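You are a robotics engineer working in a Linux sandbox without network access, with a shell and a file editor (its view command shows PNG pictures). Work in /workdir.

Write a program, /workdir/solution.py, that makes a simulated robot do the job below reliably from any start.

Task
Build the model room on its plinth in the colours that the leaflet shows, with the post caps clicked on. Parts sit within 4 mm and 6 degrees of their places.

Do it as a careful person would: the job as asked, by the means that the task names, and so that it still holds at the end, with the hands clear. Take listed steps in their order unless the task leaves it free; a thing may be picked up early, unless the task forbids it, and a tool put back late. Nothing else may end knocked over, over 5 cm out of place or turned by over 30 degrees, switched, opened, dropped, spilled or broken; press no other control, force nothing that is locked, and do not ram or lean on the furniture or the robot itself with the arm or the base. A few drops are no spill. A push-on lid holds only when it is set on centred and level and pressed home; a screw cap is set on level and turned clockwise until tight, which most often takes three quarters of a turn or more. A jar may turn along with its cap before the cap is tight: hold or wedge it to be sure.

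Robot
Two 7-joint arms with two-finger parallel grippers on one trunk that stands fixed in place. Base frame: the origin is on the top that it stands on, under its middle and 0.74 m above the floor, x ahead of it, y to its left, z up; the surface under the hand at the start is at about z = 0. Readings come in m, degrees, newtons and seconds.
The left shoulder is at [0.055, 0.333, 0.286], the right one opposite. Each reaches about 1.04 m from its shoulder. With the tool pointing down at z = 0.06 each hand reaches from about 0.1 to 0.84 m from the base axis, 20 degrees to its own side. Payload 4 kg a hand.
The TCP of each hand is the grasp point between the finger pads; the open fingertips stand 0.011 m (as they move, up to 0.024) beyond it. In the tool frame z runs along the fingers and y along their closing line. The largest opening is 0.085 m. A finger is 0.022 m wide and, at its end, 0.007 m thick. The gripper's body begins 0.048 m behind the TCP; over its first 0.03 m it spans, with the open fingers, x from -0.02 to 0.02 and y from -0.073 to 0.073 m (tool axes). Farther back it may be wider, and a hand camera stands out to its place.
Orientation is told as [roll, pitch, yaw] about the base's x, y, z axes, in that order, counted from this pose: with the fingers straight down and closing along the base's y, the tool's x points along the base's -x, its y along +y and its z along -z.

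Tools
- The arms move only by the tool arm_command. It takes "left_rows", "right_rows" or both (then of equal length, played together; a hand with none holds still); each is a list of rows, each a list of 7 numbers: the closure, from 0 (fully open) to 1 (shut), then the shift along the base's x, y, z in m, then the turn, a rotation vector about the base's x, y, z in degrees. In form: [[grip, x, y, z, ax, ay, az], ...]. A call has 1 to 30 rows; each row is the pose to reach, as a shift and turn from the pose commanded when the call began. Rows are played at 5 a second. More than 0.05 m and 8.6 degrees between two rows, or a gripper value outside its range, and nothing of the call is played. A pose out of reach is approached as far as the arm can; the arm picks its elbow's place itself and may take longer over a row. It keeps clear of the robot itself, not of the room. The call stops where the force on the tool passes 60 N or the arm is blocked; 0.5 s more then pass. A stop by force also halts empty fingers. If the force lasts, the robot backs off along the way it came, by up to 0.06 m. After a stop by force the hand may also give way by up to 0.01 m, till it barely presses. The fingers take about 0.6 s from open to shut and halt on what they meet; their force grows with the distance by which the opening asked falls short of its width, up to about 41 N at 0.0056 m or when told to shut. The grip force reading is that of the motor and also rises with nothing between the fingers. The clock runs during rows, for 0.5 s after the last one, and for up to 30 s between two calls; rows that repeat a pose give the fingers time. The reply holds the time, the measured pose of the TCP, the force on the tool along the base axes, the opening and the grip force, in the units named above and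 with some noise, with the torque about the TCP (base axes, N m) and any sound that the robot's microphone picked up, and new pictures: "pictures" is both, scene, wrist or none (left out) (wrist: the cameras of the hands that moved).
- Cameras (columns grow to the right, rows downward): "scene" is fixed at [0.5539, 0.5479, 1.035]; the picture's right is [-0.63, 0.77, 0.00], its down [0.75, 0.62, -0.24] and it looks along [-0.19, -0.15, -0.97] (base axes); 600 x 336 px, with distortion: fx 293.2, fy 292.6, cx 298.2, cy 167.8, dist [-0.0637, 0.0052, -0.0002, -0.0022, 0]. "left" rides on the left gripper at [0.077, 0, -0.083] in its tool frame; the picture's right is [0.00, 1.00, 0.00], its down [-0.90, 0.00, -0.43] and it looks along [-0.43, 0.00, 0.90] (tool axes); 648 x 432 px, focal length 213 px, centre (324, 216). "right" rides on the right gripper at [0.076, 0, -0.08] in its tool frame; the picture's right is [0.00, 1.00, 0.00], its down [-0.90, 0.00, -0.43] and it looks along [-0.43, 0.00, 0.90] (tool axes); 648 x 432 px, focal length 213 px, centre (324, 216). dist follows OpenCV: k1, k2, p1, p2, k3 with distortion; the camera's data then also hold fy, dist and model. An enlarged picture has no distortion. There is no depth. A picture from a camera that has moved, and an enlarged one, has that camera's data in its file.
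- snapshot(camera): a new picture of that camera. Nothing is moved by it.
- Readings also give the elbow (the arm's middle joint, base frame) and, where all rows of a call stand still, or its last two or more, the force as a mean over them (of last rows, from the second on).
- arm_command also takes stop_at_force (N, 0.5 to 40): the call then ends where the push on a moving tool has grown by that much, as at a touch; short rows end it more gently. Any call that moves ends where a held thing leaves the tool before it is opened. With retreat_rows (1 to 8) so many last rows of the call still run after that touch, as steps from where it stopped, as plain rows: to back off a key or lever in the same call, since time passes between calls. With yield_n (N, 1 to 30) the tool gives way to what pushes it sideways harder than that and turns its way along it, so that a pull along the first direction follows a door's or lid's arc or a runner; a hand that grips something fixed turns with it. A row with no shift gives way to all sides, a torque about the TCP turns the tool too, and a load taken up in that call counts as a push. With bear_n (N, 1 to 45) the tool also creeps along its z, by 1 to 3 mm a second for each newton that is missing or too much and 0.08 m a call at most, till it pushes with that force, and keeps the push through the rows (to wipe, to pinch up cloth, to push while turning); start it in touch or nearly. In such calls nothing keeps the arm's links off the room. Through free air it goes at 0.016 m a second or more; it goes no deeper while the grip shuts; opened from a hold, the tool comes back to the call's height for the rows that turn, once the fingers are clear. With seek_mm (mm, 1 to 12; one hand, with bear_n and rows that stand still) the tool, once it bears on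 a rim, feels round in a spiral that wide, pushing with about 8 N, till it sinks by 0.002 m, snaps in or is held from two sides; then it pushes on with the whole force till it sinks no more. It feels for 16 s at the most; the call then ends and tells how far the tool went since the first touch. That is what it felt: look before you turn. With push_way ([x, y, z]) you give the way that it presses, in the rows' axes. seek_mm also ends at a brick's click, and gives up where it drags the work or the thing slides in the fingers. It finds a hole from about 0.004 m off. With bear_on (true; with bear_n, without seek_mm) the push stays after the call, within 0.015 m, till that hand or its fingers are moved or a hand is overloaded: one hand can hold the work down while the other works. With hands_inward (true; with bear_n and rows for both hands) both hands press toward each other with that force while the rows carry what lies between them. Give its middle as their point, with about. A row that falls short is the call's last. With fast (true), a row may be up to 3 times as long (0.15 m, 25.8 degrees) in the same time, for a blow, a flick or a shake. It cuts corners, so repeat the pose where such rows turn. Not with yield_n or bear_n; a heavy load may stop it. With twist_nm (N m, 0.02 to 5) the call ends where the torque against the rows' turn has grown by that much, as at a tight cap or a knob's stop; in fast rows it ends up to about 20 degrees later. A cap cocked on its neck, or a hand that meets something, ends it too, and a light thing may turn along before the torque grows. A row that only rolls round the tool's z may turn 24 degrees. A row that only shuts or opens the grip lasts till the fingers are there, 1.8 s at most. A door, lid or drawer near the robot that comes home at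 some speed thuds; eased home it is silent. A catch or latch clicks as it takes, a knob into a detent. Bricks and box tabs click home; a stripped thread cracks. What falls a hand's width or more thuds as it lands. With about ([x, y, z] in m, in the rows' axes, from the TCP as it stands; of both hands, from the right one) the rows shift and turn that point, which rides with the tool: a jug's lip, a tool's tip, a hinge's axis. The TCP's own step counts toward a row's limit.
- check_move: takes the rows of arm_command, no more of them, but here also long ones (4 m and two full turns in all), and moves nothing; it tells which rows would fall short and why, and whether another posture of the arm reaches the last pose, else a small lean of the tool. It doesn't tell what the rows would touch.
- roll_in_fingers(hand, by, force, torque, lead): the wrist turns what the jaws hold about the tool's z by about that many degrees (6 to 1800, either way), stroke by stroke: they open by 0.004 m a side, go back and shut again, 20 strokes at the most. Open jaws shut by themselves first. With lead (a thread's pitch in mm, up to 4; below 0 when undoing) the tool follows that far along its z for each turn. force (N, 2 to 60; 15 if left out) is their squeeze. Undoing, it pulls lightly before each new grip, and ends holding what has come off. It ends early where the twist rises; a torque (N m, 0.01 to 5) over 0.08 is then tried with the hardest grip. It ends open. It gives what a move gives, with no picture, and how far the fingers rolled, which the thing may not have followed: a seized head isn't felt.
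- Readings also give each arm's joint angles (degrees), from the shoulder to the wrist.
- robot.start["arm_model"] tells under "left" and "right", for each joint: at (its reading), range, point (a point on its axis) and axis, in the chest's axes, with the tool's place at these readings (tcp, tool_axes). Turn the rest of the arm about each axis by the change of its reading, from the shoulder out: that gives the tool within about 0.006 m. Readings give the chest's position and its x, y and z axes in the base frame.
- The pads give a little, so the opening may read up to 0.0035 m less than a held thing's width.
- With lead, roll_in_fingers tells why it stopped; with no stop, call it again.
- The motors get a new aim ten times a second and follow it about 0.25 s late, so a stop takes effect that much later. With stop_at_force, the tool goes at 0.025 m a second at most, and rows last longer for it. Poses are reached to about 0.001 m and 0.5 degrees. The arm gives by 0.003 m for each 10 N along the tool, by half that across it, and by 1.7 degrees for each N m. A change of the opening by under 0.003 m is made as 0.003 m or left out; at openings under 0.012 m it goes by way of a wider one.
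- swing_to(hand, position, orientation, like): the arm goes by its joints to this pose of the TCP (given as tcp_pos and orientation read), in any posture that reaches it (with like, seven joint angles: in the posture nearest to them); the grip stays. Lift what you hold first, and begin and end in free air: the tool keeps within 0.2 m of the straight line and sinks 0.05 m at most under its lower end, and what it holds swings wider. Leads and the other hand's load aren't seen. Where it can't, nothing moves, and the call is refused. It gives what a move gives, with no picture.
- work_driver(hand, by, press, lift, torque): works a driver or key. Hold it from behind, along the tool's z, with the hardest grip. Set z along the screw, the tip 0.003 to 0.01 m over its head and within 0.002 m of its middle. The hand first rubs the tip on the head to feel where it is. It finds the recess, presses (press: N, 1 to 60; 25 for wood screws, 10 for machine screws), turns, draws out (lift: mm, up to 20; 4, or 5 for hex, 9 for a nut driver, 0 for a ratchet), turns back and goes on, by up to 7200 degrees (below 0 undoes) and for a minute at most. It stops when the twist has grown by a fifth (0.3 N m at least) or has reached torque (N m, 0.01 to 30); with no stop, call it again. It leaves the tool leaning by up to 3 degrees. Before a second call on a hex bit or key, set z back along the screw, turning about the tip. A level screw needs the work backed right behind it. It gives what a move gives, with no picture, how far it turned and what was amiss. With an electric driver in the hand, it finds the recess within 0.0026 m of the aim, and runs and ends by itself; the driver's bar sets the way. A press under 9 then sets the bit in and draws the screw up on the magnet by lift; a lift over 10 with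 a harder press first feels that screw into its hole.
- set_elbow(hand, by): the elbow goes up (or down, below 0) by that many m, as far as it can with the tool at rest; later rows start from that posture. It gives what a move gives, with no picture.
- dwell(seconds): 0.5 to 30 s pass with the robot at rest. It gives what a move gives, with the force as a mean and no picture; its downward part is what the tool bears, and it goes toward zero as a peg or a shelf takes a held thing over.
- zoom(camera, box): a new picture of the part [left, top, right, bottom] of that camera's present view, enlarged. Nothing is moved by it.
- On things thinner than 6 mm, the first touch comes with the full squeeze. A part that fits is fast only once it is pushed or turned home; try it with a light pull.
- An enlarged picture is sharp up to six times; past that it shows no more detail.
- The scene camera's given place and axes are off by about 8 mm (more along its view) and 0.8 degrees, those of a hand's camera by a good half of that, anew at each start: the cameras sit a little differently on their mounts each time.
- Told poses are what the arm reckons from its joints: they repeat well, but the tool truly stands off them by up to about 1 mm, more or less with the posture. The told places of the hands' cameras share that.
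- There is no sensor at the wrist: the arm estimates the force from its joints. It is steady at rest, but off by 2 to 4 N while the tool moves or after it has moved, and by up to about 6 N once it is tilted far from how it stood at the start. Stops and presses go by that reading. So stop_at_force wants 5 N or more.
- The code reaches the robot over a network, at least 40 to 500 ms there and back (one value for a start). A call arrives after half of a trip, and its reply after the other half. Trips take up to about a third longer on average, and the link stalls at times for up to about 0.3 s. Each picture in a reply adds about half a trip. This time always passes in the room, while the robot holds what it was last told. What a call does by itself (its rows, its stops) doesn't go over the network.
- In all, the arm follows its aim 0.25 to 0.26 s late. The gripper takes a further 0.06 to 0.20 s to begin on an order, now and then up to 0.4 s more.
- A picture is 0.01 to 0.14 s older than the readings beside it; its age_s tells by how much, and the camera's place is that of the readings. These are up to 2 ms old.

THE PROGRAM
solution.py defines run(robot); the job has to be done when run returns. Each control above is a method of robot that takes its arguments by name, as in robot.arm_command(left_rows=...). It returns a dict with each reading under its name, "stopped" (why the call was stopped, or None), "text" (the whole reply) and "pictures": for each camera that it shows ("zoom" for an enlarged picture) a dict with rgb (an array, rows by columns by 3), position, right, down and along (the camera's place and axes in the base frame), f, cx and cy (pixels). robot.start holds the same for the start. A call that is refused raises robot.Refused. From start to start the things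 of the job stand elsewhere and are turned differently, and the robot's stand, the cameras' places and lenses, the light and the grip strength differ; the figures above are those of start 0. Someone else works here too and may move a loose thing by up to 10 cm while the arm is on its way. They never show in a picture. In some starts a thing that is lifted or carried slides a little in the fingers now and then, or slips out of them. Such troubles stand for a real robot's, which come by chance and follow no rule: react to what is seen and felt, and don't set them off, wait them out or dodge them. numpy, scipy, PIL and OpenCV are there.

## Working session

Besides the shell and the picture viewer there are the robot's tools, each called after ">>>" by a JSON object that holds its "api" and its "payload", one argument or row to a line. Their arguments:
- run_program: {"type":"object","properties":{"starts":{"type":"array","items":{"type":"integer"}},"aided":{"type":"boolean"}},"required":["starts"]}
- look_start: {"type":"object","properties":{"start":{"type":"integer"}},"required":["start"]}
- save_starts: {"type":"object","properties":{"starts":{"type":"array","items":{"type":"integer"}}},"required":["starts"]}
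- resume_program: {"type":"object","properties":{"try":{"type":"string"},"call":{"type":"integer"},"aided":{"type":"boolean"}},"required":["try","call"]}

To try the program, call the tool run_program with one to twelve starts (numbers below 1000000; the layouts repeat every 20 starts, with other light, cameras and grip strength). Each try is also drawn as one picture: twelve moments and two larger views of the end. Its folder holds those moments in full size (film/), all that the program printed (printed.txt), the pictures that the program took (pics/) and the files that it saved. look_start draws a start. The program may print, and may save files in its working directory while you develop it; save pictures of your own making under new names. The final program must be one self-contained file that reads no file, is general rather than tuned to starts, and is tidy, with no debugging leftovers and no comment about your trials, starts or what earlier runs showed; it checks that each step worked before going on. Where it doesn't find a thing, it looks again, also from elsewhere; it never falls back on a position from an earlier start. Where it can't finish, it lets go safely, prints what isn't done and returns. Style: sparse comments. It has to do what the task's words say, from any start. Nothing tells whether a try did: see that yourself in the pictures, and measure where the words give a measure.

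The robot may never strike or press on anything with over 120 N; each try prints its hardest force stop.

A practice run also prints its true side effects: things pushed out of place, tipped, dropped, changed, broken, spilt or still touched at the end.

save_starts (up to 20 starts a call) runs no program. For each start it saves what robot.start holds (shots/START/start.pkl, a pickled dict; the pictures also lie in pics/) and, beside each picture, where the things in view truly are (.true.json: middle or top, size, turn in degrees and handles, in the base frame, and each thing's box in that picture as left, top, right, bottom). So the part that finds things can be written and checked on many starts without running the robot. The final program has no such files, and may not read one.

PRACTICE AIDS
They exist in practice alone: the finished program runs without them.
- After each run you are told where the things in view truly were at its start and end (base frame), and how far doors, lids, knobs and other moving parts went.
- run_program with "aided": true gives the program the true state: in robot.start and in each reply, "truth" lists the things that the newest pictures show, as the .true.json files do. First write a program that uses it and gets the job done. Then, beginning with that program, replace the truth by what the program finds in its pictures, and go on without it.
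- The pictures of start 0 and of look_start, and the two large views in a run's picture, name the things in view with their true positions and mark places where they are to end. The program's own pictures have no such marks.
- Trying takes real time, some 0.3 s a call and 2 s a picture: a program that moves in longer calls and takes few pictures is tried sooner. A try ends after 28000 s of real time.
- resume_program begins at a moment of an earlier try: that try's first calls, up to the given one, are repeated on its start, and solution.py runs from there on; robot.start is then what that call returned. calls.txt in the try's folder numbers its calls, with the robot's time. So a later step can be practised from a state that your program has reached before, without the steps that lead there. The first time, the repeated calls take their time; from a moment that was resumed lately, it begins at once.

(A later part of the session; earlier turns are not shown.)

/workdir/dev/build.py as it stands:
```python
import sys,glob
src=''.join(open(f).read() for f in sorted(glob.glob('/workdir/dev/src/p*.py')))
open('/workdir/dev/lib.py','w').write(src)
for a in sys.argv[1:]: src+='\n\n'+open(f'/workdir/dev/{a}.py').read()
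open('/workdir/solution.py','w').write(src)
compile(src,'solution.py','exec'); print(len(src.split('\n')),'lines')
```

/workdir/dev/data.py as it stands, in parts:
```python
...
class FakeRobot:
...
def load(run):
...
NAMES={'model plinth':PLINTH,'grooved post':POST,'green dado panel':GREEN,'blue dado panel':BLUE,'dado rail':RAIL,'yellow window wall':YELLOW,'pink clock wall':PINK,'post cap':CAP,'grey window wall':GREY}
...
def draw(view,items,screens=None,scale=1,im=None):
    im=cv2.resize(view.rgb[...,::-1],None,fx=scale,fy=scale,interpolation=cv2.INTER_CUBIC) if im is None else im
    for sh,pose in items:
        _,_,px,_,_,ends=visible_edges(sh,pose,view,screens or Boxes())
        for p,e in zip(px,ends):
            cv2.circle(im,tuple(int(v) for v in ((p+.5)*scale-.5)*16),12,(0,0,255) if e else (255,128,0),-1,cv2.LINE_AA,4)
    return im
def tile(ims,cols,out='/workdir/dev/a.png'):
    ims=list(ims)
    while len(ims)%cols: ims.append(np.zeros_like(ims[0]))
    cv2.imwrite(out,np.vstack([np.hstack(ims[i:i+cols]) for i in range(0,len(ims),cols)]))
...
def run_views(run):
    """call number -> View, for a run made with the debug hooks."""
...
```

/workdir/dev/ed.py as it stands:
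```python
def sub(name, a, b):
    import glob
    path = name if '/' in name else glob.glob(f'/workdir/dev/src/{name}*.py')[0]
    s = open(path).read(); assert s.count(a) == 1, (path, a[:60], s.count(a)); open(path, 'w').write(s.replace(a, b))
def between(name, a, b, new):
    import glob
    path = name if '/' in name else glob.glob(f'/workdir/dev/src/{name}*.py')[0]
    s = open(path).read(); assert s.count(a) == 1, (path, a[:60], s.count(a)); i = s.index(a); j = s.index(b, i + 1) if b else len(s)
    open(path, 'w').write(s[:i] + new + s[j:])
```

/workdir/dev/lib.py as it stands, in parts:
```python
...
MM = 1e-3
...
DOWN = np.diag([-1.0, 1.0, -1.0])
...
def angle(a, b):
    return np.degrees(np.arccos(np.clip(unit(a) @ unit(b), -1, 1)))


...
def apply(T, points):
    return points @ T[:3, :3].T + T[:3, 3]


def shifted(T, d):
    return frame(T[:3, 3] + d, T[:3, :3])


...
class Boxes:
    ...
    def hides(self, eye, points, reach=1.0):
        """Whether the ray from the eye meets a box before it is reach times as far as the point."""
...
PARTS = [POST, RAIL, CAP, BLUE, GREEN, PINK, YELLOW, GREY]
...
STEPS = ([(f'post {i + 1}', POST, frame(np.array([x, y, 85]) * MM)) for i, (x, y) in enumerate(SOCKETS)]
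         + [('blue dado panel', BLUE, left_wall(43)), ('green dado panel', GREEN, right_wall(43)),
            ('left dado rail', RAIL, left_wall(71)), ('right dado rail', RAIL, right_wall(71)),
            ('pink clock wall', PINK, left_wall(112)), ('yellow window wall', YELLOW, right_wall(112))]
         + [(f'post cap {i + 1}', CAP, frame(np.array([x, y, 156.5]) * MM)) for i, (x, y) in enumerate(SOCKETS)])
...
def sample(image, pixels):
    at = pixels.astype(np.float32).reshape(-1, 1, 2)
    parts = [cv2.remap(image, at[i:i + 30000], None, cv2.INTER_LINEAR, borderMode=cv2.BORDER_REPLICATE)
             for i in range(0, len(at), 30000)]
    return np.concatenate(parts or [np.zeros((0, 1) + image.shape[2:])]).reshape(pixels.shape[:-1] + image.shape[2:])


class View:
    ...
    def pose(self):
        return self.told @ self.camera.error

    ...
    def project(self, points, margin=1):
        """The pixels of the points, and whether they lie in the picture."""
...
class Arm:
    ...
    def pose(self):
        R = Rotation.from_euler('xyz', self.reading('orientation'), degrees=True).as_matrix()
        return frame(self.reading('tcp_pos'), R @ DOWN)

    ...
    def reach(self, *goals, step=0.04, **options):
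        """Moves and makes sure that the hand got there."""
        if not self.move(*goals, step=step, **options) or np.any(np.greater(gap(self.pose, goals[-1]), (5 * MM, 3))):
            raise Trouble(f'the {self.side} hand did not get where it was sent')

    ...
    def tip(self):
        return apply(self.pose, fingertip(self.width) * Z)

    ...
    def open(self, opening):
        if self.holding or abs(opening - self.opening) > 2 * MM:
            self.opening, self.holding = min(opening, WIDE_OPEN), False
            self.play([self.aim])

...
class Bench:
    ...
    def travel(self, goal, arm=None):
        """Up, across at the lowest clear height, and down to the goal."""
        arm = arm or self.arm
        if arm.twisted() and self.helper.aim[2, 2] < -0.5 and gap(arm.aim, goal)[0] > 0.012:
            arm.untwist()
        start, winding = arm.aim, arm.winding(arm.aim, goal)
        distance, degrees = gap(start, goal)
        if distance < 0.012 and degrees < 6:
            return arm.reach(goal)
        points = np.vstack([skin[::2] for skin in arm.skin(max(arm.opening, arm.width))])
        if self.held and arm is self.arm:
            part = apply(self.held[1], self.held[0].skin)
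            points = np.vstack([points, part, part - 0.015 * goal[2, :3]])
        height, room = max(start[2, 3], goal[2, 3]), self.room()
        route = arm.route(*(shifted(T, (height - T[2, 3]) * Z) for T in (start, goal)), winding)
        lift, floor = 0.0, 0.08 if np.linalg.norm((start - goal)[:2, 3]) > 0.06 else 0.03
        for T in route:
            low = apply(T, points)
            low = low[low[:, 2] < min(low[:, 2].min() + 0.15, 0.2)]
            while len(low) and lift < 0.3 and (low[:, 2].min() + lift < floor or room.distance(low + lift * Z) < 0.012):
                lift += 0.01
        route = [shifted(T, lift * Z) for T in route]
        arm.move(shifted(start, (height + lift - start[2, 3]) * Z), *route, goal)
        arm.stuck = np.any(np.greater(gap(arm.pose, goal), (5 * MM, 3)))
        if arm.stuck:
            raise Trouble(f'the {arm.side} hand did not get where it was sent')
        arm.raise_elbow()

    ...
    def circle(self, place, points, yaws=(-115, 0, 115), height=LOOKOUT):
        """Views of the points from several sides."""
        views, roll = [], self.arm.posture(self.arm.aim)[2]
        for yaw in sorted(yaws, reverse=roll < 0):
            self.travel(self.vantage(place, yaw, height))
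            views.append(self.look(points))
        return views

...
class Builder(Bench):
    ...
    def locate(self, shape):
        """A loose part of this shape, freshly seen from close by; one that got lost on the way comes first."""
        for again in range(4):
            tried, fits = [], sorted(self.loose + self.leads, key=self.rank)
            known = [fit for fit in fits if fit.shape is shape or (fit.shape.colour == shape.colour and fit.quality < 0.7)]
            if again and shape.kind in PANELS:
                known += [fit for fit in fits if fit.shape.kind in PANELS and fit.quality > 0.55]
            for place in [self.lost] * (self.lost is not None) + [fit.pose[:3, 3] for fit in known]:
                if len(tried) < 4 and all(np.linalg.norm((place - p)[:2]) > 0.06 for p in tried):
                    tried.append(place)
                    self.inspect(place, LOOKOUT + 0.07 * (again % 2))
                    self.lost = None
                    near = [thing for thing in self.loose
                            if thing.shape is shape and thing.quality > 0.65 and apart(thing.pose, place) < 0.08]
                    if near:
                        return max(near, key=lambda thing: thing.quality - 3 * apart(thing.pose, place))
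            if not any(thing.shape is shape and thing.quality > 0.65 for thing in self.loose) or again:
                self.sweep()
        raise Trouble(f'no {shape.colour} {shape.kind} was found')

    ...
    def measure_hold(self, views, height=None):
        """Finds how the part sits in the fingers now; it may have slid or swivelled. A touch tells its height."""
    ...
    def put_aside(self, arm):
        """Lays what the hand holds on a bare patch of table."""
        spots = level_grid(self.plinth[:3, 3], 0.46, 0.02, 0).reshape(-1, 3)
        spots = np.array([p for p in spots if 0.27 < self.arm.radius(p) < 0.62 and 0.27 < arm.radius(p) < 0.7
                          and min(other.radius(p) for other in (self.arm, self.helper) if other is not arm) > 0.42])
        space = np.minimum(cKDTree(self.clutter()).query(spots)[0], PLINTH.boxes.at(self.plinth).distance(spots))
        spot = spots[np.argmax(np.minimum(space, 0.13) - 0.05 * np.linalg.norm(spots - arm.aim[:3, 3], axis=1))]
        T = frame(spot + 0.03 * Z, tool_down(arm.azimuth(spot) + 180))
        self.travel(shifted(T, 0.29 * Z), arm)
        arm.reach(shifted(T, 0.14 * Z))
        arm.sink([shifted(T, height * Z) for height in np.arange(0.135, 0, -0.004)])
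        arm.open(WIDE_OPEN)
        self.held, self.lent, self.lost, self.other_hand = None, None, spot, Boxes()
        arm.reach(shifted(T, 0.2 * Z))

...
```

View /workdir/dev/a.png

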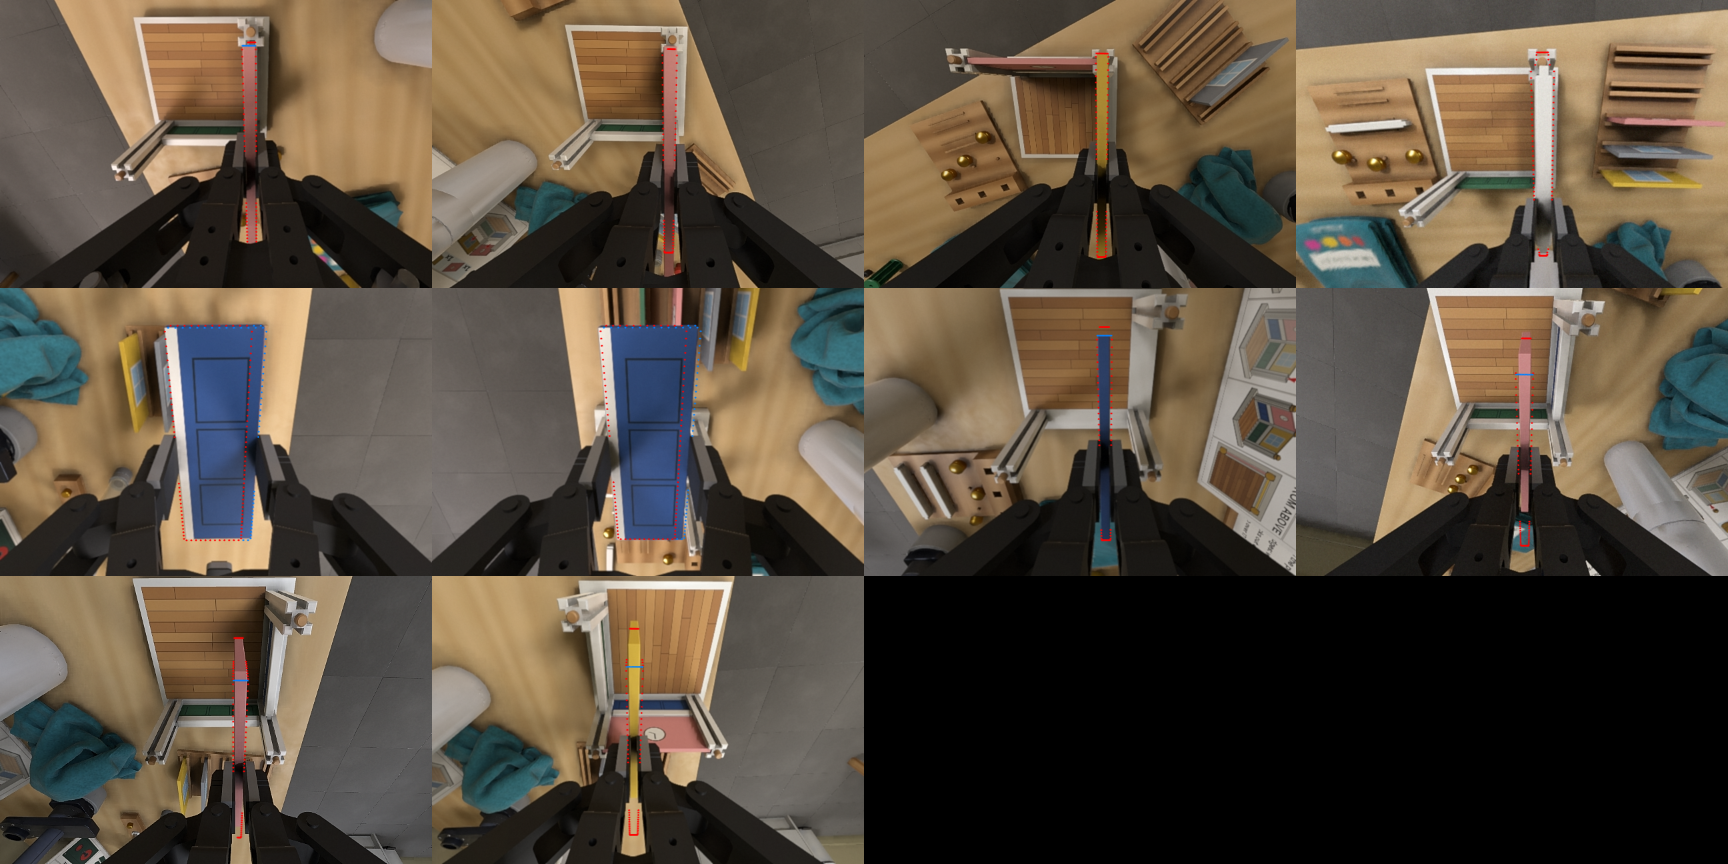

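```bash
cd /workdir/dev && cp -r src src_039 && python3 - <<'E'
from ed import *
sub('p7','''        fits = []
        for slides, swivels, enough in (((0, 4, 8, 13), (0, -5, 5, -12, 12), 0.65),
                                        ((0, 8, 16), (0, -10, 10, -22, 22, -32, 32, -44, 44), 0.42)):
''','''        fits, depth = [], (apply(pose, shape.skin) - self.arm.tip())[:, 2].max() / MM
        for slides, swivels, enough in (((0, 4, 8, 13), (0, -5, 5, -12, 12), 0.65),
                                        ((0, 8, 16), (0, -10, 10, -22, 22, -32, 32, -44, 44), 0.42),
                                        (np.arange(depth, 16, -5), (0, -5, 5, -12, 12), 0.65)):
''')
E
cd .. && python3 dev/build.py && cd dev && cat > t73.py <<'E'
from t27 import *
import sys
def job(run,m):
    r=FakeRobot(); r.start=pickle.load(open(f"/workdir/shots/{int(run.split('start')[1])%20}/start.pkl",'rb')); b=Builder(r); b.plinth=m['plinth']
    b.built={n:(s,T) for n,s,T in STEPS if n in m['built']}
    s=m['side']
    if s=='right': b.arm,b.helper=b.helper,b.arm
    b.link.now.update({s+'_tcp_pos':m['tool'][:3,3],s+'_orientation':Rotation.from_matrix(m['tool'][:3,:3]@DOWN).as_euler('xyz',degrees=True),s+'_grip_width':m['width']})
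    b.held=PARTS[m['held'][0]],m['held'][1]; b.grasped=m['held'][1]
    return b
cases=[('029_start21',177),('029_start43',294),('033_start76',315),('039_start94',335)]
if __name__=='__main__':
  ims=[]
  for run,n in cases:
    V=run_views(run); vs=[V[n-1],V[n]]; m=vs[0].m; b=job(run,m); sh=b.held[0]; T=m['tool']@m['held'][1]
    t=min([t for t in m['truth'] if NAMES.get(t['name']) is sh],key=lambda t:np.linalg.norm(t['centre']-T[:3,3]))
    seen=[]; F=lib.Fit
    def spy(*a,**k):
        f=F(*a,**k); seen.append(f); return f
    lib.Fit=spy; t0=time.time()
    try: f=b.measure_hold(vs); res='ok'
    except Trouble: f=max(seen,key=lambda f:f.match); res='askew'
    lib.Fit=F
    print(run,res,len(seen),f'{time.time()-t0:.1f}s match {f.match:.2f} err',np.round((f.pose[:3,3]-t['centre'])*1e3,1),'tilt',round(angle(f.pose[:3,2],Z),1),t['tilt'])
    for g in sorted(seen,key=lambda f:-f.match)[:5]: print('    ',f'{g.match:.2f}',np.round((g.pose[:3,3]-t['centre'])*1e3,1),round(angle(g.pose[:3,2],Z),1))
    ims+=[draw(v,[(sh,f.pose)]) for v in vs]
    del V
  tile([cv2.resize(i,(486,324)) for i in ims],4)
E
python3 t73.py
```

```text
2081 lines
029_start21 ok 20 0.3s match 0.92 err [0.5 4.7 9.4] tilt 1.1 8
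     0.92 [0.5 4.7 9.4] 1.1
     0.92 [ 0.3 -0.5 -2. ] 11.0
     0.91 [0.3 1.4 2.2] 7.3
     0.89 [0.4 3.  5.7] 4.2
     0.82 [0.4 3.5 6.3] 3.7
029_start43 ok 62 1.0s match 1.10 err [ 0.5 -0.4  1.2] tilt 0.2 0
     1.10 [ 0.5 -0.4  1.2] 0.2
     1.10 [ 0.5 -0.5  1.3] 0.2
     1.07 [ 0.3  0.1 -1.9] 0.2
     0.96 [ 3.1 -5.  -2.5] 6.7
     0.92 [-0.6  1.7 -2.3] 2.3
033_start76 ok 20 0.4s match 1.08 err [-0.7  0.9  3.4] tilt 1.9 2
     1.08 [-0.7  0.9  3.4] 1.9
     1.07 [-0.7  0.9  3.4] 2.0
     1.00 [-0.8  1.6  6.5] 2.0
     0.96 [-0.9  3.6  2.8] 1.3
     0.95 [-0.8  1.6  6.7] 1.8
039_start94 ok 62 0.8s match 1.14 err [ 0.  -0.2 -0.3] tilt 0.2 0
     1.14 [ 0.  -0.2 -0.3] 0.2
     0.79 [-0.1  0.3  4.9] 1.1
     0.78 [-0.2 -3.9  0.1] 4.4
     0.78 [ 0.1  2.3 -0.3] 3.2
     0.75 [-0.1  0.7  9.8] 1.8
```

View /workdir/dev/a.png

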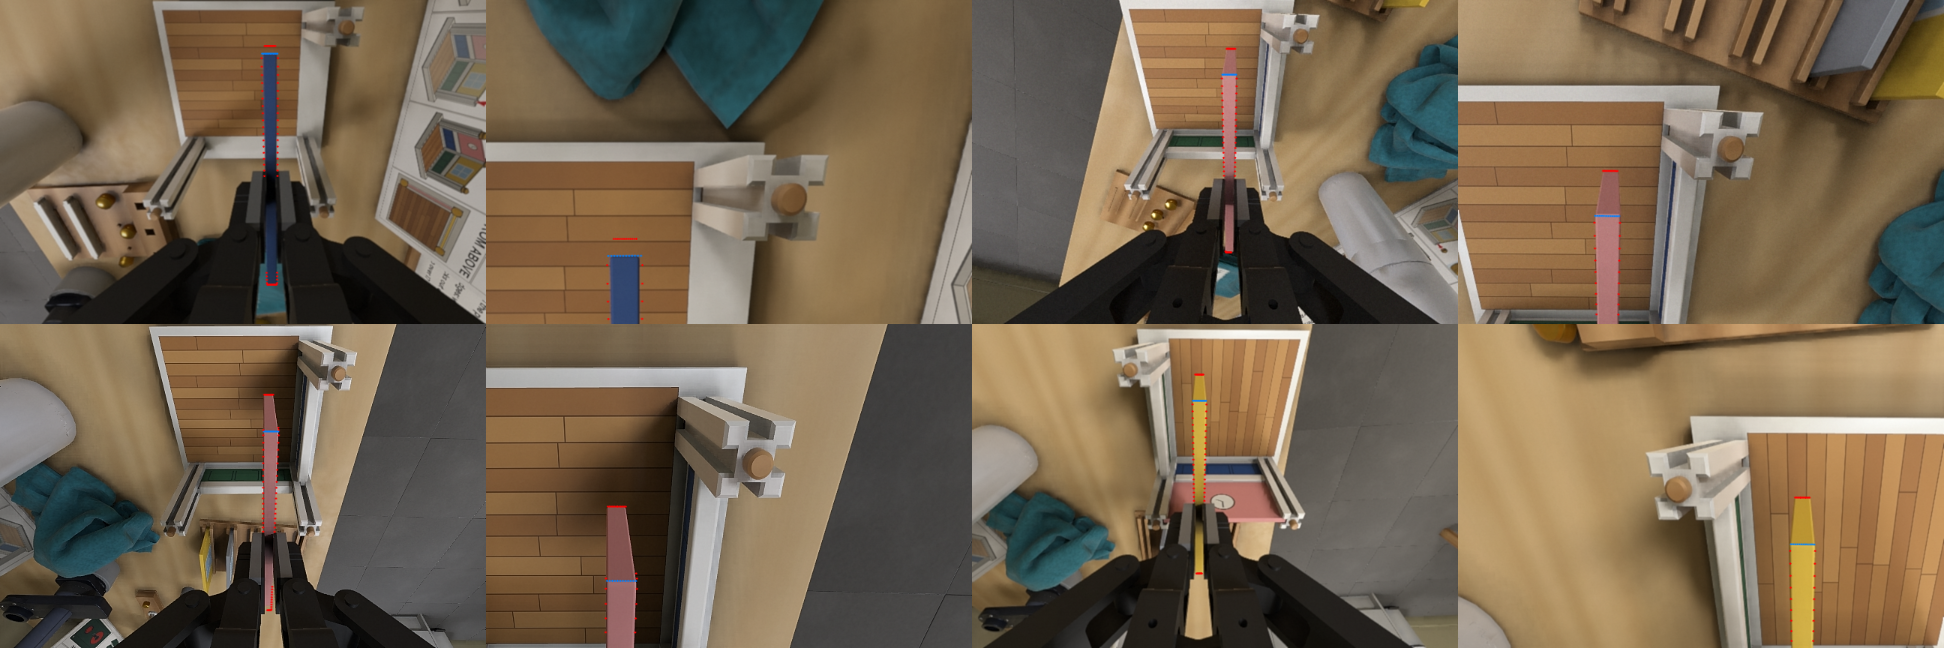

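```bash
cd /workdir/dev && cat > t74.py <<'E'
from t27 import *
V=run_views('039_start94')
ks=sorted(V); ks2=[k for k in ks if k>340][:40]; print(ks2)
m=V[335].m; print(m['plinth'][:3,3])
def top(views):
    xs,ys=np.arange(-.1,.7,.002),np.arange(-.3,1.2,.002)
    g=np.stack(np.meshgrid(xs,ys,[0.],indexing='ij'),-1)[:,:,0]
    acc=np.zeros(g.shape); w=np.zeros(g.shape[:2])
    for v in views:
        px,ins=v.project(g); vis=ins&~np.array([v.hand.hides(v.eye,r) for r in g])
        ww=vis/(np.linalg.norm(g-v.eye,axis=-1)**8); acc+=sample(v.rgb.astype(np.float32),px)*ww[...,None]; w+=ww
    im=(acc/np.maximum(w,1e-9)[...,None]).astype(np.uint8)[...,::-1].copy()
    cv2.circle(im,(int((.816+.3)/.002),int((.378+.1)/.002)),5,(0,0,255),-1)
    return im
first=[V[k] for k in ks if k<45 and V[k].f<250]; print(len(first))
later=[V[k] for k in ks if 340<k<420]
tile([top(first),top(later)],1)
E
python3 t74.py
```

```text
[344, 346, 348, 350, 352, 354, 356, 358, 360, 362, 364, 366, 368, 370, 372, 374, 376, 378, 380, 382, 384, 386, 388, 390, 392, 394, 396, 398, 400, 402, 404, 406, 408, 410, 412, 414, 416, 421, 423, 425]
[ 3.98174770e-01  3.76039655e-01 -2.17100185e-04]Traceback (most recent call last):
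  File "/workdir/dev/t74.py", line 15, in <module>
    first=[V[k] for k in ks if k<45 and V[k].f<250]; print(len(first))
                                        ^^^^^^^^^^
ValueError: The truth value of an array with more than one element is ambiguous. Use a.any() or a.all()
```

View /workdir/dev/a.png

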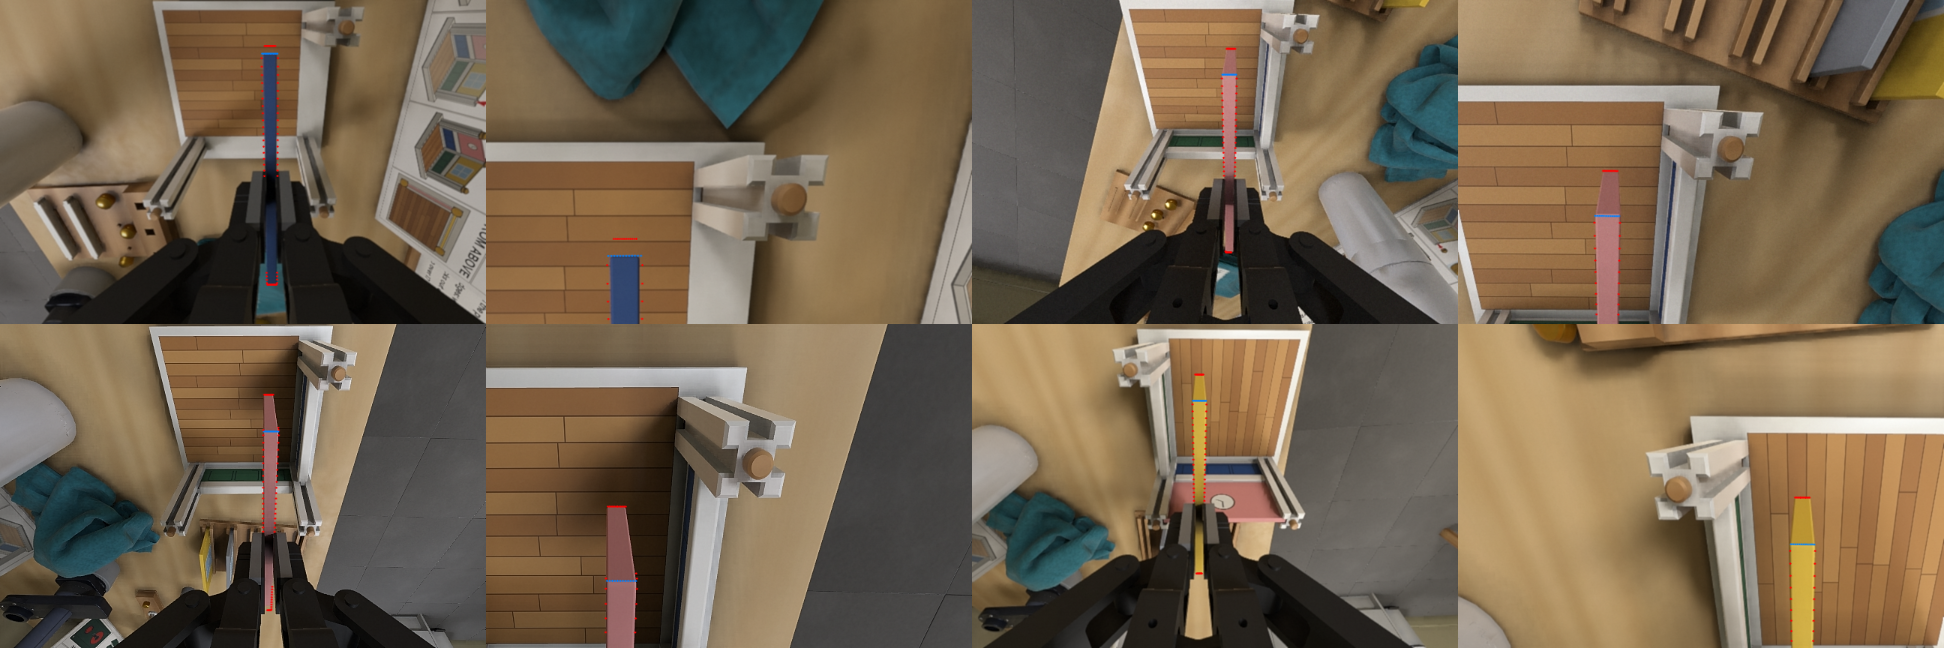

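```bash
cd /workdir/dev && sed -i 's/V\[k\].f<250/np.max(V[k].f)<250/' t74.py && python3 t74.py | tail -1
```

```text
9
```

View /workdir/dev/a.png

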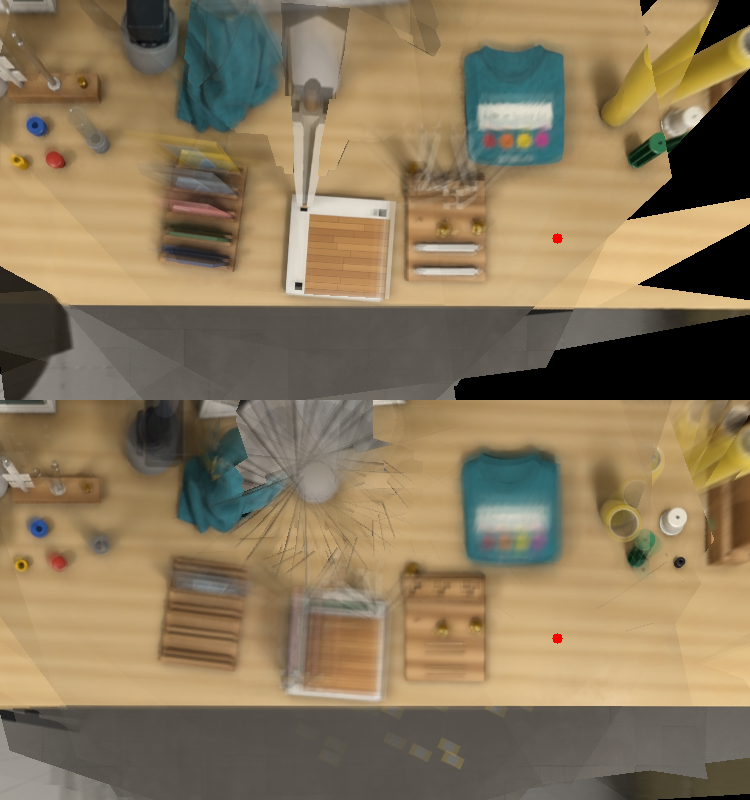

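```bash
cd /workdir/dev && python3 - <<'E'
from ed import *
sub('p6',"part - 0.015 * goal[2, :3]","part - 0.025 * goal[2, :3]")
sub('p7',"arm.reach(shifted(T, 0.14 * Z))","arm.reach(shifted(T, 0.14 * Z), step=0.012)")
E
cd ..; sed -n 80,112p runs/039_start84/log.txt | cut -c1-210; awk -F'[][]' '$2>=232 && $2<=262' runs/039_start84/moves.txt | cut -c1-120
```

```text
       cap/gol q1.16 s0.92 n167 (340.8,533.8,16.8)y-0.0t0.0 true(340,534,17)y90t0
       cap/gol q1.15 s0.90 n168 (340.8,645.8,16.7)y0.0t0.0 true(340,646,17)y90t0
       cap/gol q1.12 s0.88 n168 (340.8,589.7,16.8)y0.1t0.0 true(340,590,17)y90t0
       rail/whi q1.12 s0.92 n375 (395.9,589.8,15.6)y90.0t0.0 true(395,590,15)y90t0
[236]  pick rail/whi q1.12 s0.92 n375 (395.9,589.8,15.6)y90.0t0.0 true(395,590,15)y90t0 grip(0,0,21) pitch0 cost0.7 open28
[242]  pick -> w0.0122
[246]  measure_hold -> rail/whi q0.93 s0.73 n98 (384.8,339.4,182.6)y-138.5t2.5 true(385,339,183)y42t0 hold(0.9,-0.4,21.7)(0.1,2.7,0.1)
[246]  measure_pegs -> (-71.8,72.1) (71.9,71.9)
[251]  slide_in -> False tcp(415.3,306.2,161.0) seat(415.0,305.7,92.8) (0,) true(415,306,141)y42t12
[255]  measure_hold -> rail/whi q0.91 s0.91 n109 (384.2,338.2,183.5)y-138.4t12.1 true(384,338,184)y42t12 hold(0.3,0.5,20.7)(0.1,-9.6,0.1)
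[255]  measure_pegs -> (-71.8,72.1) (71.9,71.9)
[258]  measure_hold -> rail/whi q0.63 s0.63 n102 (383.4,339.1,182.3)y-138.3t0.7 true(384,340,184)y42t0 hold(-1.4,-0.2,21.3)(0.1,-9.0,0.0)
[258]  measure_pegs -> (-71.8,72.1) (71.9,71.9)
[261]  slide_in -> False tcp(414.0,305.4,173.6) seat(413.5,304.9,92.2) (0,) true(417,308,154)y42t1
[265]  measure_hold -> rail/whi q0.65 s0.65 n105 (384.9,339.2,182.9)y-138.2t0.6 true(386,340,184)y42t0 hold(-1.4,0.6,21.4)(0.1,-8.3,0.1)
[265]  measure_pegs -> (-71.9,72.1) (71.9,71.9)
[268]  slide_in -> False tcp(414.3,305.2,174.0) seat(413.6,305.1,92.3) (0.008,) true(417,307,154)y42t1
[272]  measure_hold -> rail/whi q0.66 s0.66 n107 (384.3,340.4,182.1)y-138.2t0.1 true(385,341,184)y42t0 hold(-1.3,0.7,21.3)(0.1,-8.2,0.1)
[272]  measure_pegs -> (-71.9,72.1) (71.9,71.9)
[275]  slide_in -> False tcp(413.2,306.1,173.2) seat(412.9,305.9,92.3) (0,) true(416,308,153)y42t1
[279]  measure_hold -> rail/whi q0.66 s0.66 n105 (384.4,340.1,183.1)y-138.3t0.2 true(385,341,185)y42t1 hold(-1.2,0.5,21.3)(0.1,-7.9,0.1)
[279]  measure_pegs -> (-72.0,72.2) (71.9,71.9)
[282]  slide_in -> False tcp(413.6,305.2,173.1) seat(412.7,304.8,92.2) (0,) true(416,307,153)y42t1
[286]  measure_hold -> rail/whi q0.65 s0.65 n103 (384.7,340.1,182.5)y-138.4t0.4 true(386,341,184)y42t1 hold(-1.2,0.2,21.4)(0.1,-7.4,0.1)
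[286]  measure_pegs -> (-72.0,72.0) (71.9,71.9)
[289]  slide_in -> False tcp(414.4,306.6,173.9) seat(414.3,305.9,92.5) (0,) true(416,308,154)y42t1
[290]  !! do Askew('the rail would not go in')
[292] put_aside left
[330] put_aside -> (367.2,799.8,0.0)
[330] do =========== right dado rail t=730 cpu=74
[336]  inspect -> 
       rail/whi q1.11 s0.90 n369 (366.8,798.8,7.7)y56.4t0.0 true(366,799,7)y56t0
[336]  pick rail/whi q1.11 s0.90 n369 (366.8,798.8,7.7)y56.4t0.0 true(366,799,7)y56t0 grip(0,0,19) pitch0 cost0.1 open28
[233] arm l  (395.9,589.9,204.4) F (-0.8,-0.6,-0.5) w 0.0209   J(-33,22,7,100,-3,59,3)
[235] arm l  (396.2,590.0,204.6) F (-0.1,0.4,-0.1) w 0.0209   J(-51,23,-19,99,8,60,107)
[237] arm l  (395.8,589.9,204.7) F (-0.7,1.2,-0.5) w 0.0281   J(-24,22,18,100,-8,59,-37)
[238] arm l  (396.1,589.7,58.1) F (-1.3,0.9,0.6) w 0.0281   J(-27,36,16,110,-16,36,-37)
[240] arm l  (396.0,589.6,58.0) F (-0.8,1.2,0.2) w 0.0281   J(-27,36,16,110,-16,36,-37)
[241] arm l stop=7 (396.3,589.7,36.4) F (-0.7,-0.3,1.5) w 0.0281   J(-28,39,14,111,-17,32,-36)
[242] arm l  (396.3,589.6,36.5) F (-0.6,0.6,1.6) w 0.0122   J(-28,39,14,111,-17,32,-36)
[243] arm l  (396.0,589.3,64.0) F (-0.8,1.5,-1.7) w 0.0122   J(-27,36,16,110,-16,36,-37)
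[244] arm l  (384.3,338.7,204.3) F (-1.2,1.3,0.2) w 0.0122   J(1,10,4,117,-1,54,-38)
[247] arm l  (414.8,305.0,192.2) F (-0.8,0.9,-0.4) w 0.0122   J(4,16,2,111,-3,55,-42)
[248] arm l stop=9 (415.0,305.9,188.0) F (-1.1,0.3,1.4) w 0.0122   J(4,16,2,112,-3,54,-41)
[249] arm l stop=9 (414.5,305.8,172.5) F (-0.9,0.0,1.3) w 0.0122   J(3,18,2,113,-4,51,-41)
[250] arm l stop=9 (415.3,306.1,166.9) F (-0.7,1.1,4.7) w 0.0122   J(2,18,-0,113,-3,50,-42)
[251] arm l stop=9 (415.3,306.2,161.0) F (-1.1,1.9,4.0) w 0.0122   J(2,19,-0,114,-3,49,-42)
[252] arm l  (415.2,306.2,196.2) F (-0.8,0.5,-1.7) w 0.0122   J(2,15,-0,111,-2,56,-43)
[253] arm l  (384.3,339.0,204.2) F (0.0,0.6,-2.2) w 0.0122   J(-2,11,1,115,-2,56,-37)
[256] arm l  (381.9,337.5,203.5) F (0.8,0.5,-0.9) w 0.0122   J(5,5,0,123,10,45,-54)
[259] arm l  (413.0,304.1,191.0) F (0.1,-0.2,-0.1) w 0.0122   J(9,11,-1,119,10,44,-59)
[260] arm l stop=9 (412.9,305.4,186.8) F (-0.8,0.2,-1.2) w 0.0122   J(9,11,-1,120,10,44,-59)
[261] arm l stop=9 (414.0,305.4,173.6) F (-2.3,0.3,5.5) w 0.0122   J(10,13,-1,121,12,40,-61)
[262] arm l  (412.9,305.6,196.0) F (-0.7,0.2,-1.0) w 0.0122   J(9,10,-1,118,10,46,-59)
```

```bash
cd /workdir; grep -n -B14 -A12 "not in its place" runs/039_start91/log.txt | cut -c1-200
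```

```text
113-[347]  slide_in -> True tcp(466.6,343.3,141.4) seat(466.3,343.2,142.0) (0,) true(467,343,112)y-79t0
114-[355]  find_in_place -> off(-0.4,0.2,0.6)t0.3 seat(466.2,342.2,112.2) true(467,343,112)y-79t0
115-[355]  measure_pegs -> (-71.7,72.0) (71.9,72.1) (-72.0,-71.8)
116-[355] do =========== post cap 1 t=809 cpu=78
117-[361]  inspect -> 
118-       cap/gol q1.07 s0.83 n168 (315.6,592.8,16.2)y-0.1t0.0 true(316,593,17)y90t0
119-       cap/gol q1.04 s0.81 n144 (349.7,548.8,15.8)y0.0t0.0 true(350,549,17)y145t0
120-[361]  pick cap/gol q1.04 s0.81 n144 (349.7,548.8,15.8)y0.0t0.0 true(350,549,17)y145t0 grip(0,0,19) pitch0 cost0.9 open40
121-[367]  pick -> w0.0239
122-[371]  measure_hold -> cap/gol q0.88 s0.72 n70 (451.9,415.6,189.8)y-79.2t0.4 true(452,418,194)y-80t2 hold(2.6,-0.3,23.5)(0.0,0.2,-0.1)
123-[371]  measure_pegs -> (-71.7,72.1)
124-[376]  set_on -> True tcp(454.5,410.5,184.4) seat(453.9,410.6,180.3) () true(453,416,165)y-80t3
125-[377]   > arm l  (454.4,410.6,184.3) F (0.6,0.8,-0.2) w 0.0328  thud
126-[384]  find_in_place -> NONE seat(452.9,413.2,156.6) true(440,484,9)y122t180
127:[384]  !! do Trouble('the cap is not in its place')
128-[387] do =========== post cap 1 t=873 cpu=83
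129-[393]  inspect -> 
130-       cap/gol q1.31 s0.87 n130 (439.6,483.7,8.8)y-1.3t176.2 true(440,484,9)y122t180
131-[393]  pick cap/gol q1.31 s0.87 n130 (439.6,483.7,8.8)y-1.3t176.2 true(440,484,9)y122t180 grip(-16,0,-18) pitch135 cost1.5 open40
132-[399]  pick -> w0.0239
133-[400]  set_down 
134-[404]  set_down -> w0.0328 0.0515
135-[410]  inspect -> 
136-       cap/gol q1.07 s0.85 n193 (381.1,313.4,34.0)y1.3t89.6 true(382,313,34)y-179t90
137-[410]  pick cap/gol q1.07 s0.85 n193 (381.1,313.4,34.0)y1.3t89.6 true(382,313,34)y-179t90 grip(-18,0,-0) pitch85 cost0.5 open40
138-[416]  pick -> w0.0237
139-[417]  set_down 
```

```bash
cd /workdir/dev && cat > t75.py <<'E'
import re,glob,numpy as np
rows=[]
for f in sorted(glob.glob('/workdir/runs/0[23]*/log.txt')):
    run=f.split('/')[3]
    if run<'028': continue
    for l in open(f):
        m=re.search(r'^\[(\d+)\] *measure_hold -> (\w+)/\w+ q([\d.]+) s([\d.]+) n(\d+) \(([^)]*)\)y[-\d.]+t([\d.]+) true\(([^)]*)\)y-?\d+t(\d+) hold\(([^)]*)\)',l)
        if m:
            p=np.array(eval(m[6])); t=np.array(eval(m[8])); rows.append((run,int(m[1]),m[2],float(m[3]),float(m[4]),int(m[5]),p-t,float(m[7]),int(m[9]),m[10]))
for kind in ('cap','rail','dado','wall','post'):
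    R=[r for r in rows if r[2]==kind]; e=np.array([r[6] for r in R]); q=np.array([r[3] for r in R])
    print(kind,len(R),'lat p50/95/max',np.round(np.percentile(np.linalg.norm(e[:,:2],axis=1),(50,95,100)),1),'z',np.round(np.percentile(e[:,2],(0,5,50,95,100)),1),'q',np.round(np.percentile(q,(0,5,50)),2))
    for r in R:
        if np.linalg.norm(r[6][:2])>1.7 or abs(r[6][2])>2.6: print('   ',r[0],r[1],'q',r[3],r[4],r[5],np.round(r[6],1),'tilt',r[7],r[8],r[9])
E
python3 t75.py
```

```text
cap 220 lat p50/95/max [0.8 1.7 2.4] z [-7.  -2.7 -0.8  0.1  1.6] q [0.88 0.93 1.08]
    028_start22 415 q 1.04 0.84 64 [ 1.7  0.2 -0.7] tilt 0.9 0 0.1,0.1,20.4
    028_start22 453 q 1.07 0.89 68 [ 1.7 -0.5 -1.1] tilt 1.2 0 -0.0,0.6,18.8
    028_start26 422 q 1.07 0.87 68 [-1.4 -1.3 -1.8] tilt 0.4 2 -0.2,-1.0,20.0
    028_start34 376 q 1.13 0.9 68 [-1.6  0.6 -1.3] tilt 1.1 0 -0.8,-0.2,20.1
    028_start34 452 q 0.95 0.83 70 [ 0.2 -0.2 -5. ] tilt 4.1 2 -0.5,0.6,22.6
    028_start34 455 q 0.9 0.81 70 [ 0.6  0.4 -2.9] tilt 4.7 6 0.9,0.8,20.8
    028_start34 458 q 0.94 0.85 64 [ 0.9  0.2 -3.6] tilt 0.1 1 0.7,0.7,20.7
    029_start21 564 q 1.0 0.8 84 [ 0.3  1.8 -0.4] tilt 1.1 0 -0.6,-0.0,20.9
    030_start54 388 q 1.09 0.9 68 [-0.7  1.7 -1.8] tilt 0.5 1 0.6,0.4,20.1
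    030_start54 425 q 0.98 0.81 66 [-1.2  0.  -5.2] tilt 6.5 1 -3.4,0.5,20.7
    030_start54 431 q 0.99 0.84 64 [-1.   0.6 -5.9] tilt 5.8 2 -3.2,-0.0,20.8
    030_start54 437 q 0.99 0.83 66 [-1.5  0.4 -5.2] tilt 5.8 2 -3.2,0.3,21.0
    030_start54 445 q 1.0 0.84 64 [-1.8  0.8 -6.3] tilt 5.5 2 -3.4,-0.0,20.5
    030_start55 478 q 1.05 0.83 76 [ 0.5 -1.1 -2.7] tilt 2.3 1 1.5,0.1,26.6
    030_start58 439 q 1.06 0.85 67 [-1.7  0.8 -1.7] tilt 1.2 0 -1.5,-0.5,19.9
    033_start66 408 q 1.13 0.91 68 [-1.7  1.  -1.5] tilt 0.9 0 0.1,-0.3,21.3
    039_start181 474 q 0.92 0.82 70 [-0.7 -0.8 -7. ] tilt 3.4 1 -1.4,-0.4,27.0
    039_start181 480 q 0.92 0.81 72 [ 0.  -0.5 -5.9] tilt 9.1 5 -1.3,-0.2,26.8
    039_start181 483 q 0.91 0.84 68 [-0.1 -1.1 -4.4] tilt 1.8 4 -0.2,-0.2,25.2
    039_start91 371 q 0.88 0.72 70 [-0.1 -2.4 -4.2] tilt 0.4 2 2.6,-0.3,23.5
rail 210 lat p50/95/max [0.7 1.7 2.5] z [-13.6  -4.5  -0.    1.5   2.6] q [0.63 0.78 0.97]
    028_start15 252 q 0.98 0.75 100 [1.  1.7 0.3] tilt 0.4 0 0.2,-0.7,20.9
    028_start22 265 q 0.92 0.69 98 [2.5 0.2 1. ] tilt 0.4 0 -0.5,0.0,20.6
    028_start22 272 q 0.94 0.7 100 [1.8 0.2 0.7] tilt 2.6 3 -0.4,0.0,20.8
    028_start22 275 q 0.96 0.74 104 [2.1 0.4 0. ] tilt 0.2 0 -0.2,0.4,20.8
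    028_start31 213 q 0.83 0.66 67 [ 0.7  0.7 -6.1] tilt 90.2 90 43.3,-0.4,20.9
    028_start31 231 q 0.95 0.72 101 [ 0.2  0.4 -5.4] tilt 3.3 1 0.4,-0.2,22.6
    028_start31 234 q 0.9 0.7 101 [ 0.   0.4 -3.8] tilt 1.1 2 0.4,-0.3,22.5
    028_start36 221 q 0.94 0.7 105 [ 0.8  0.4 -8.1] tilt 1.6 1 -0.0,-0.8,28.3
    028_start36 224 q 0.91 0.71 102 [ 0.   0.7 -3.9] tilt 1.0 2 0.4,-0.8,24.5
    029_start33 302 q 0.95 0.74 108 [ 0.8 -0.5 -3. ] tilt 1.5 179 0.4,0.8,19.9
    029_start37 227 q 0.93 0.73 101 [ 0.5  0.2 -3.5] tilt 1.5 0 0.3,-0.6,24.6
    029_start47 212 q 0.92 0.73 102 [-1.2 -0.3 -5. ] tilt 1.2 0 1.1,0.3,24.8
    030_start50 214 q 0.81 0.63 109 [ -0.6  -1.  -12.4] tilt 0.6 0 1.9,1.2,34.4
    030_start50 220 q 0.82 0.65 102 [  0.3  -1.9 -13.6] tilt 1.2 0 1.8,0.3,34.3
    030_start50 223 q 0.8 0.63 101 [ -0.5  -1.9 -12.5] tilt 0.8 1 1.7,0.5,34.1
    030_start51 236 q 0.9 0.68 102 [ 0.3 -1.  -4.5] tilt 2.7 3 0.6,0.2,22.4
    030_start51 239 q 0.88 0.69 100 [-0.3 -0.9 -5. ] tilt 0.4 1 0.6,0.4,22.5
    030_start54 214 q 0.96 0.76 99 [ 0.4  0.4 -4.2] tilt 0.7 0 0.0,-0.0,24.4
    030_start57 234 q 0.73 0.73 106 [-1.1  1.7  2.6] tilt 0.5 2 16.8,0.2,20.8
    030_start57 241 q 0.73 0.73 107 [-1.1  2.1  2.4] tilt 0.7 2 16.6,0.6,20.8
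    030_start57 248 q 0.78 0.78 107 [-1.1  2.   0.7] tilt 3.1 3 16.0,0.3,22.6
    030_start58 220 q 0.88 0.7 101 [-0.2  0.4 -3.1] tilt 2.2 0 -0.5,-0.7,24.1
    033_start62 272 q 0.89 0.73 102 [-0.1 -0.1 -3.4] tilt 2.7 0 1.2,-0.1,24.8
    033_start62 275 q 0.88 0.73 102 [ 0.5 -0.4 -3.1] tilt 0.9 3 0.9,0.4,24.6
    033_start70 247 q 0.85 0.64 98 [ 1.8 -0.2  1.5] tilt 0.2 0 -0.6,-0.8,19.1
    033_start76 258 q 0.96 0.81 67 [-0.1  0.3 -4.4] tilt 89.9 90 17.3,-0.1,27.2
    036_start69 228 q 0.92 0.69 101 [  0.2  -0.2 -12.4] tilt 1.4 0 0.9,-0.6,34.0
    036_start69 269 q 0.88 0.75 103 [-0.2 -0.5 -4. ] tilt 2.4 0 0.9,0.4,24.6
    036_start73 240 q 0.91 0.72 103 [-0.2  1.1 -5.2] tilt 1.2 0 1.2,-0.4,23.6
    036_start75 216 q 0.94 0.73 102 [-0.4  0.2 -4.4] tilt 2.3 0 0.6,0.3,25.0
    036_start75 251 q 0.89 0.7 99 [-0.4  0.  -3.2] tilt 3.6 0 -0.3,-0.0,24.8
    036_start75 257 q 0.91 0.72 98 [ 0.  -0.1 -3.3] tilt 3.5 0 -0.3,0.1,24.7
    036_start75 263 q 0.9 0.73 99 [-0.1  0.1 -3.4] tilt 4.0 0 -0.4,-0.3,24.7
    036_start75 266 q 0.89 0.7 102 [-1.   0.5 -3. ] tilt 1.9 4 -0.6,-0.1,24.7
    039_start181 283 q 1.06 0.84 165 [-1.6  1.1 -0.6] tilt 0.8 0 14.0,-0.1,19.5
    039_start82 217 q 0.88 0.72 75 [-0.3 -1.  -3. ] tilt 89.8 90 -17.5,-0.1,27.0
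    039_start84 210 q 0.93 0.71 101 [ 0.6  0.5 -4. ] tilt 0.9 0 0.7,-0.7,25.2
dado 155 lat p50/95/max [0.7 1.5 5.5] z [-8.  -0.7  0.   0.9  9.8] q [0.76 0.94 1.11]
    028_start34 171 q 0.94 0.73 64 [ 0.4 -0.3 -4.9] tilt 0.2 1 0.9,0.6,39.2
    029_start21 163 q 0.97 0.79 86 [ 0.6 -2.8  7.6] tilt 4.7 0 1.7,0.3,33.6
    029_start21 166 q 0.86 0.68 84 [ 1.2 -4.5  8.6] tilt 1.2 5 3.2,-0.6,32.5
    029_start21 174 q 0.78 0.7 88 [1.1 5.4 9.8] tilt 4.8 13 1.9,-0.2,33.5
    029_start33 169 q 1.11 0.88 104 [ 1.7 -0.1 -0.4] tilt 0.2 0 0.7,-0.1,19.7
    039_start80 179 q 0.98 0.74 56 [ 0.5  1.5 -8. ] tilt 1.2 0 0.7,-0.8,43.0
wall 146 lat p50/95/max [0.7 1.6 2.4] z [-3.7 -0.8  0.1  1.1 11.1] q [0.82 1.07 1.14]
    028_start15 319 q 1.17 0.93 136 [ 1.1  1.4 -0.3] tilt 0.1 0 4.7,-0.4,28.8
    028_start22 343 q 1.19 0.95 138 [ 2.2  0.9 -0.5] tilt 0.2 0 4.6,0.0,29.4
    028_start33 416 q 1.16 0.91 130 [ 1.8  0.  -0.4] tilt 0.2 0 5.0,0.3,28.2
    033_start76 312 q 0.82 0.8 139 [-0.7  2.2 11.1] tilt 2.7 1 8.3,-0.4,44.2
    036_start73 310 q 1.04 0.8 104 [-0.4  0.2 -3.7] tilt 0.3 0 4.8,-0.2,32.3
    039_start80 329 q 1.16 0.92 126 [1.1 1.3 0.6] tilt 0.6 0 4.6,-1.0,27.9
post 443 lat p50/95/max [0.7 1.6 5.3] z [-5.8 -0.5  0.   1.1 19.4] q [0.   0.41 0.79]
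    028_start15 55 q 0.76 0.6 119 [1.2 1.5 0. ] tilt 0.1 0 0.1,-0.7,43.6
    028_start21 72 q 0.66 0.54 140 [ 1.4 -0.5  7.1] tilt 1.0 0 1.6,-0.4,58.4
    028_start22 45 q 0.76 0.59 122 [2.2 0.1 0. ] tilt 0.1 0 4.4,0.4,42.9
    028_start22 101 q 0.79 0.63 153 [ 1.7 -0.3 -0.1] tilt 0.3 0 -0.0,-0.3,43.2
    028_start22 106 q 0.79 0.64 120 [ 1.1 -1.3  0. ] tilt 0.3 0 0.3,-0.5,43.1
    028_start31 103 q 0.77 0.65 129 [ 0.   0.8 -5.8] tilt 0.9 1 0.1,-0.4,48.4
    028_start33 109 q 0.79 0.65 158 [ 1.7 -0.5 -0.4] tilt 0.4 0 0.6,-0.1,43.4
    028_start33 114 q 0.83 0.68 137 [ 1.8 -0.2  0. ] tilt 0.3 0 1.1,-0.1,43.7
    029_start20 109 q 0.78 0.66 151 [ 0.  -0.4 -4. ] tilt 1.2 0 3.6,-0.0,47.4
    029_start21 132 q 0.73 0.62 186 [ 0.9  0.  -2.7] tilt 1.0 0 0.4,0.5,47.2
    029_start33 50 q 0.95 0.73 120 [0.7 2.5 0.8] tilt 0.2 2 13.0,0.6,38.7
    029_start33 55 q 0.68 0.58 93 [ 0.5  2.7 -2.9] tilt 2.4 2 14.7,-0.1,42.7
    029_start33 61 q 0.85 0.66 120 [2.9 0.  0.5] tilt 3.7 6 13.2,-0.8,37.8
    029_start33 64 q 0.79 0.68 120 [2.6 0.3 1.3] tilt 2.2 2 12.2,-0.4,38.0
    029_start47 47 q 0.78 0.62 117 [-1.6 -0.6  0. ] tilt 0.3 0 3.6,0.1,44.8
    029_start47 77 q 0.84 0.68 121 [-0.3 -1.9  0. ] tilt 0.4 0 -0.2,0.1,44.7
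    030_start55 108 q 0.65 0.56 106 [ 0.9  0.1 18.7] tilt 0.1 0 0.0,-0.7,51.7
    030_start55 111 q 0.65 0.55 106 [ 0.2  0.8 18.3] tilt 0.1 0 -0.5,0.2,52.3
    030_start55 116 q 0.7 0.6 91 [ 2.2  0.5 17.1] tilt 4.9 1 2.4,-0.4,53.4
    030_start55 122 q 0.71 0.58 112 [ 2.3  0.5 12.1] tilt 1.7 1 5.0,0.3,56.8
    030_start55 133 q 0.67 0.58 104 [ 0.7 -0.9 19.4] tilt 4.6 5 2.1,0.4,48.4
    030_start55 136 q 0.75 0.62 116 [-0.5  3.2 10. ] tilt 1.2 0 4.7,0.2,58.2
    030_start55 139 q 0.78 0.65 116 [-0.6  2.7 10.2] tilt 0.1 1 5.0,0.5,58.0
    030_start57 77 q 0.2 0.34 121 [-2.9  4.4  0.1] tilt 5.4 0 3.1,-0.3,44.9
    030_start58 51 q 0.73 0.63 172 [-0.5 -0.4 -4.4] tilt 1.1 0 0.5,0.2,47.9
    036_start121 103 q 0.38 0.33 134 [-1.2 -0.2  6.8] tilt 0.3 4 4.4,0.8,48.1
    036_start121 108 q 0.51 0.37 102 [-2.3  0.1  0. ] tilt 1.7 5 3.3,0.7,55.3
    039_start115 49 q 0.79 0.67 134 [ 0.4  0.3 -5.3] tilt 1.1 0 0.0,-0.1,48.5
```

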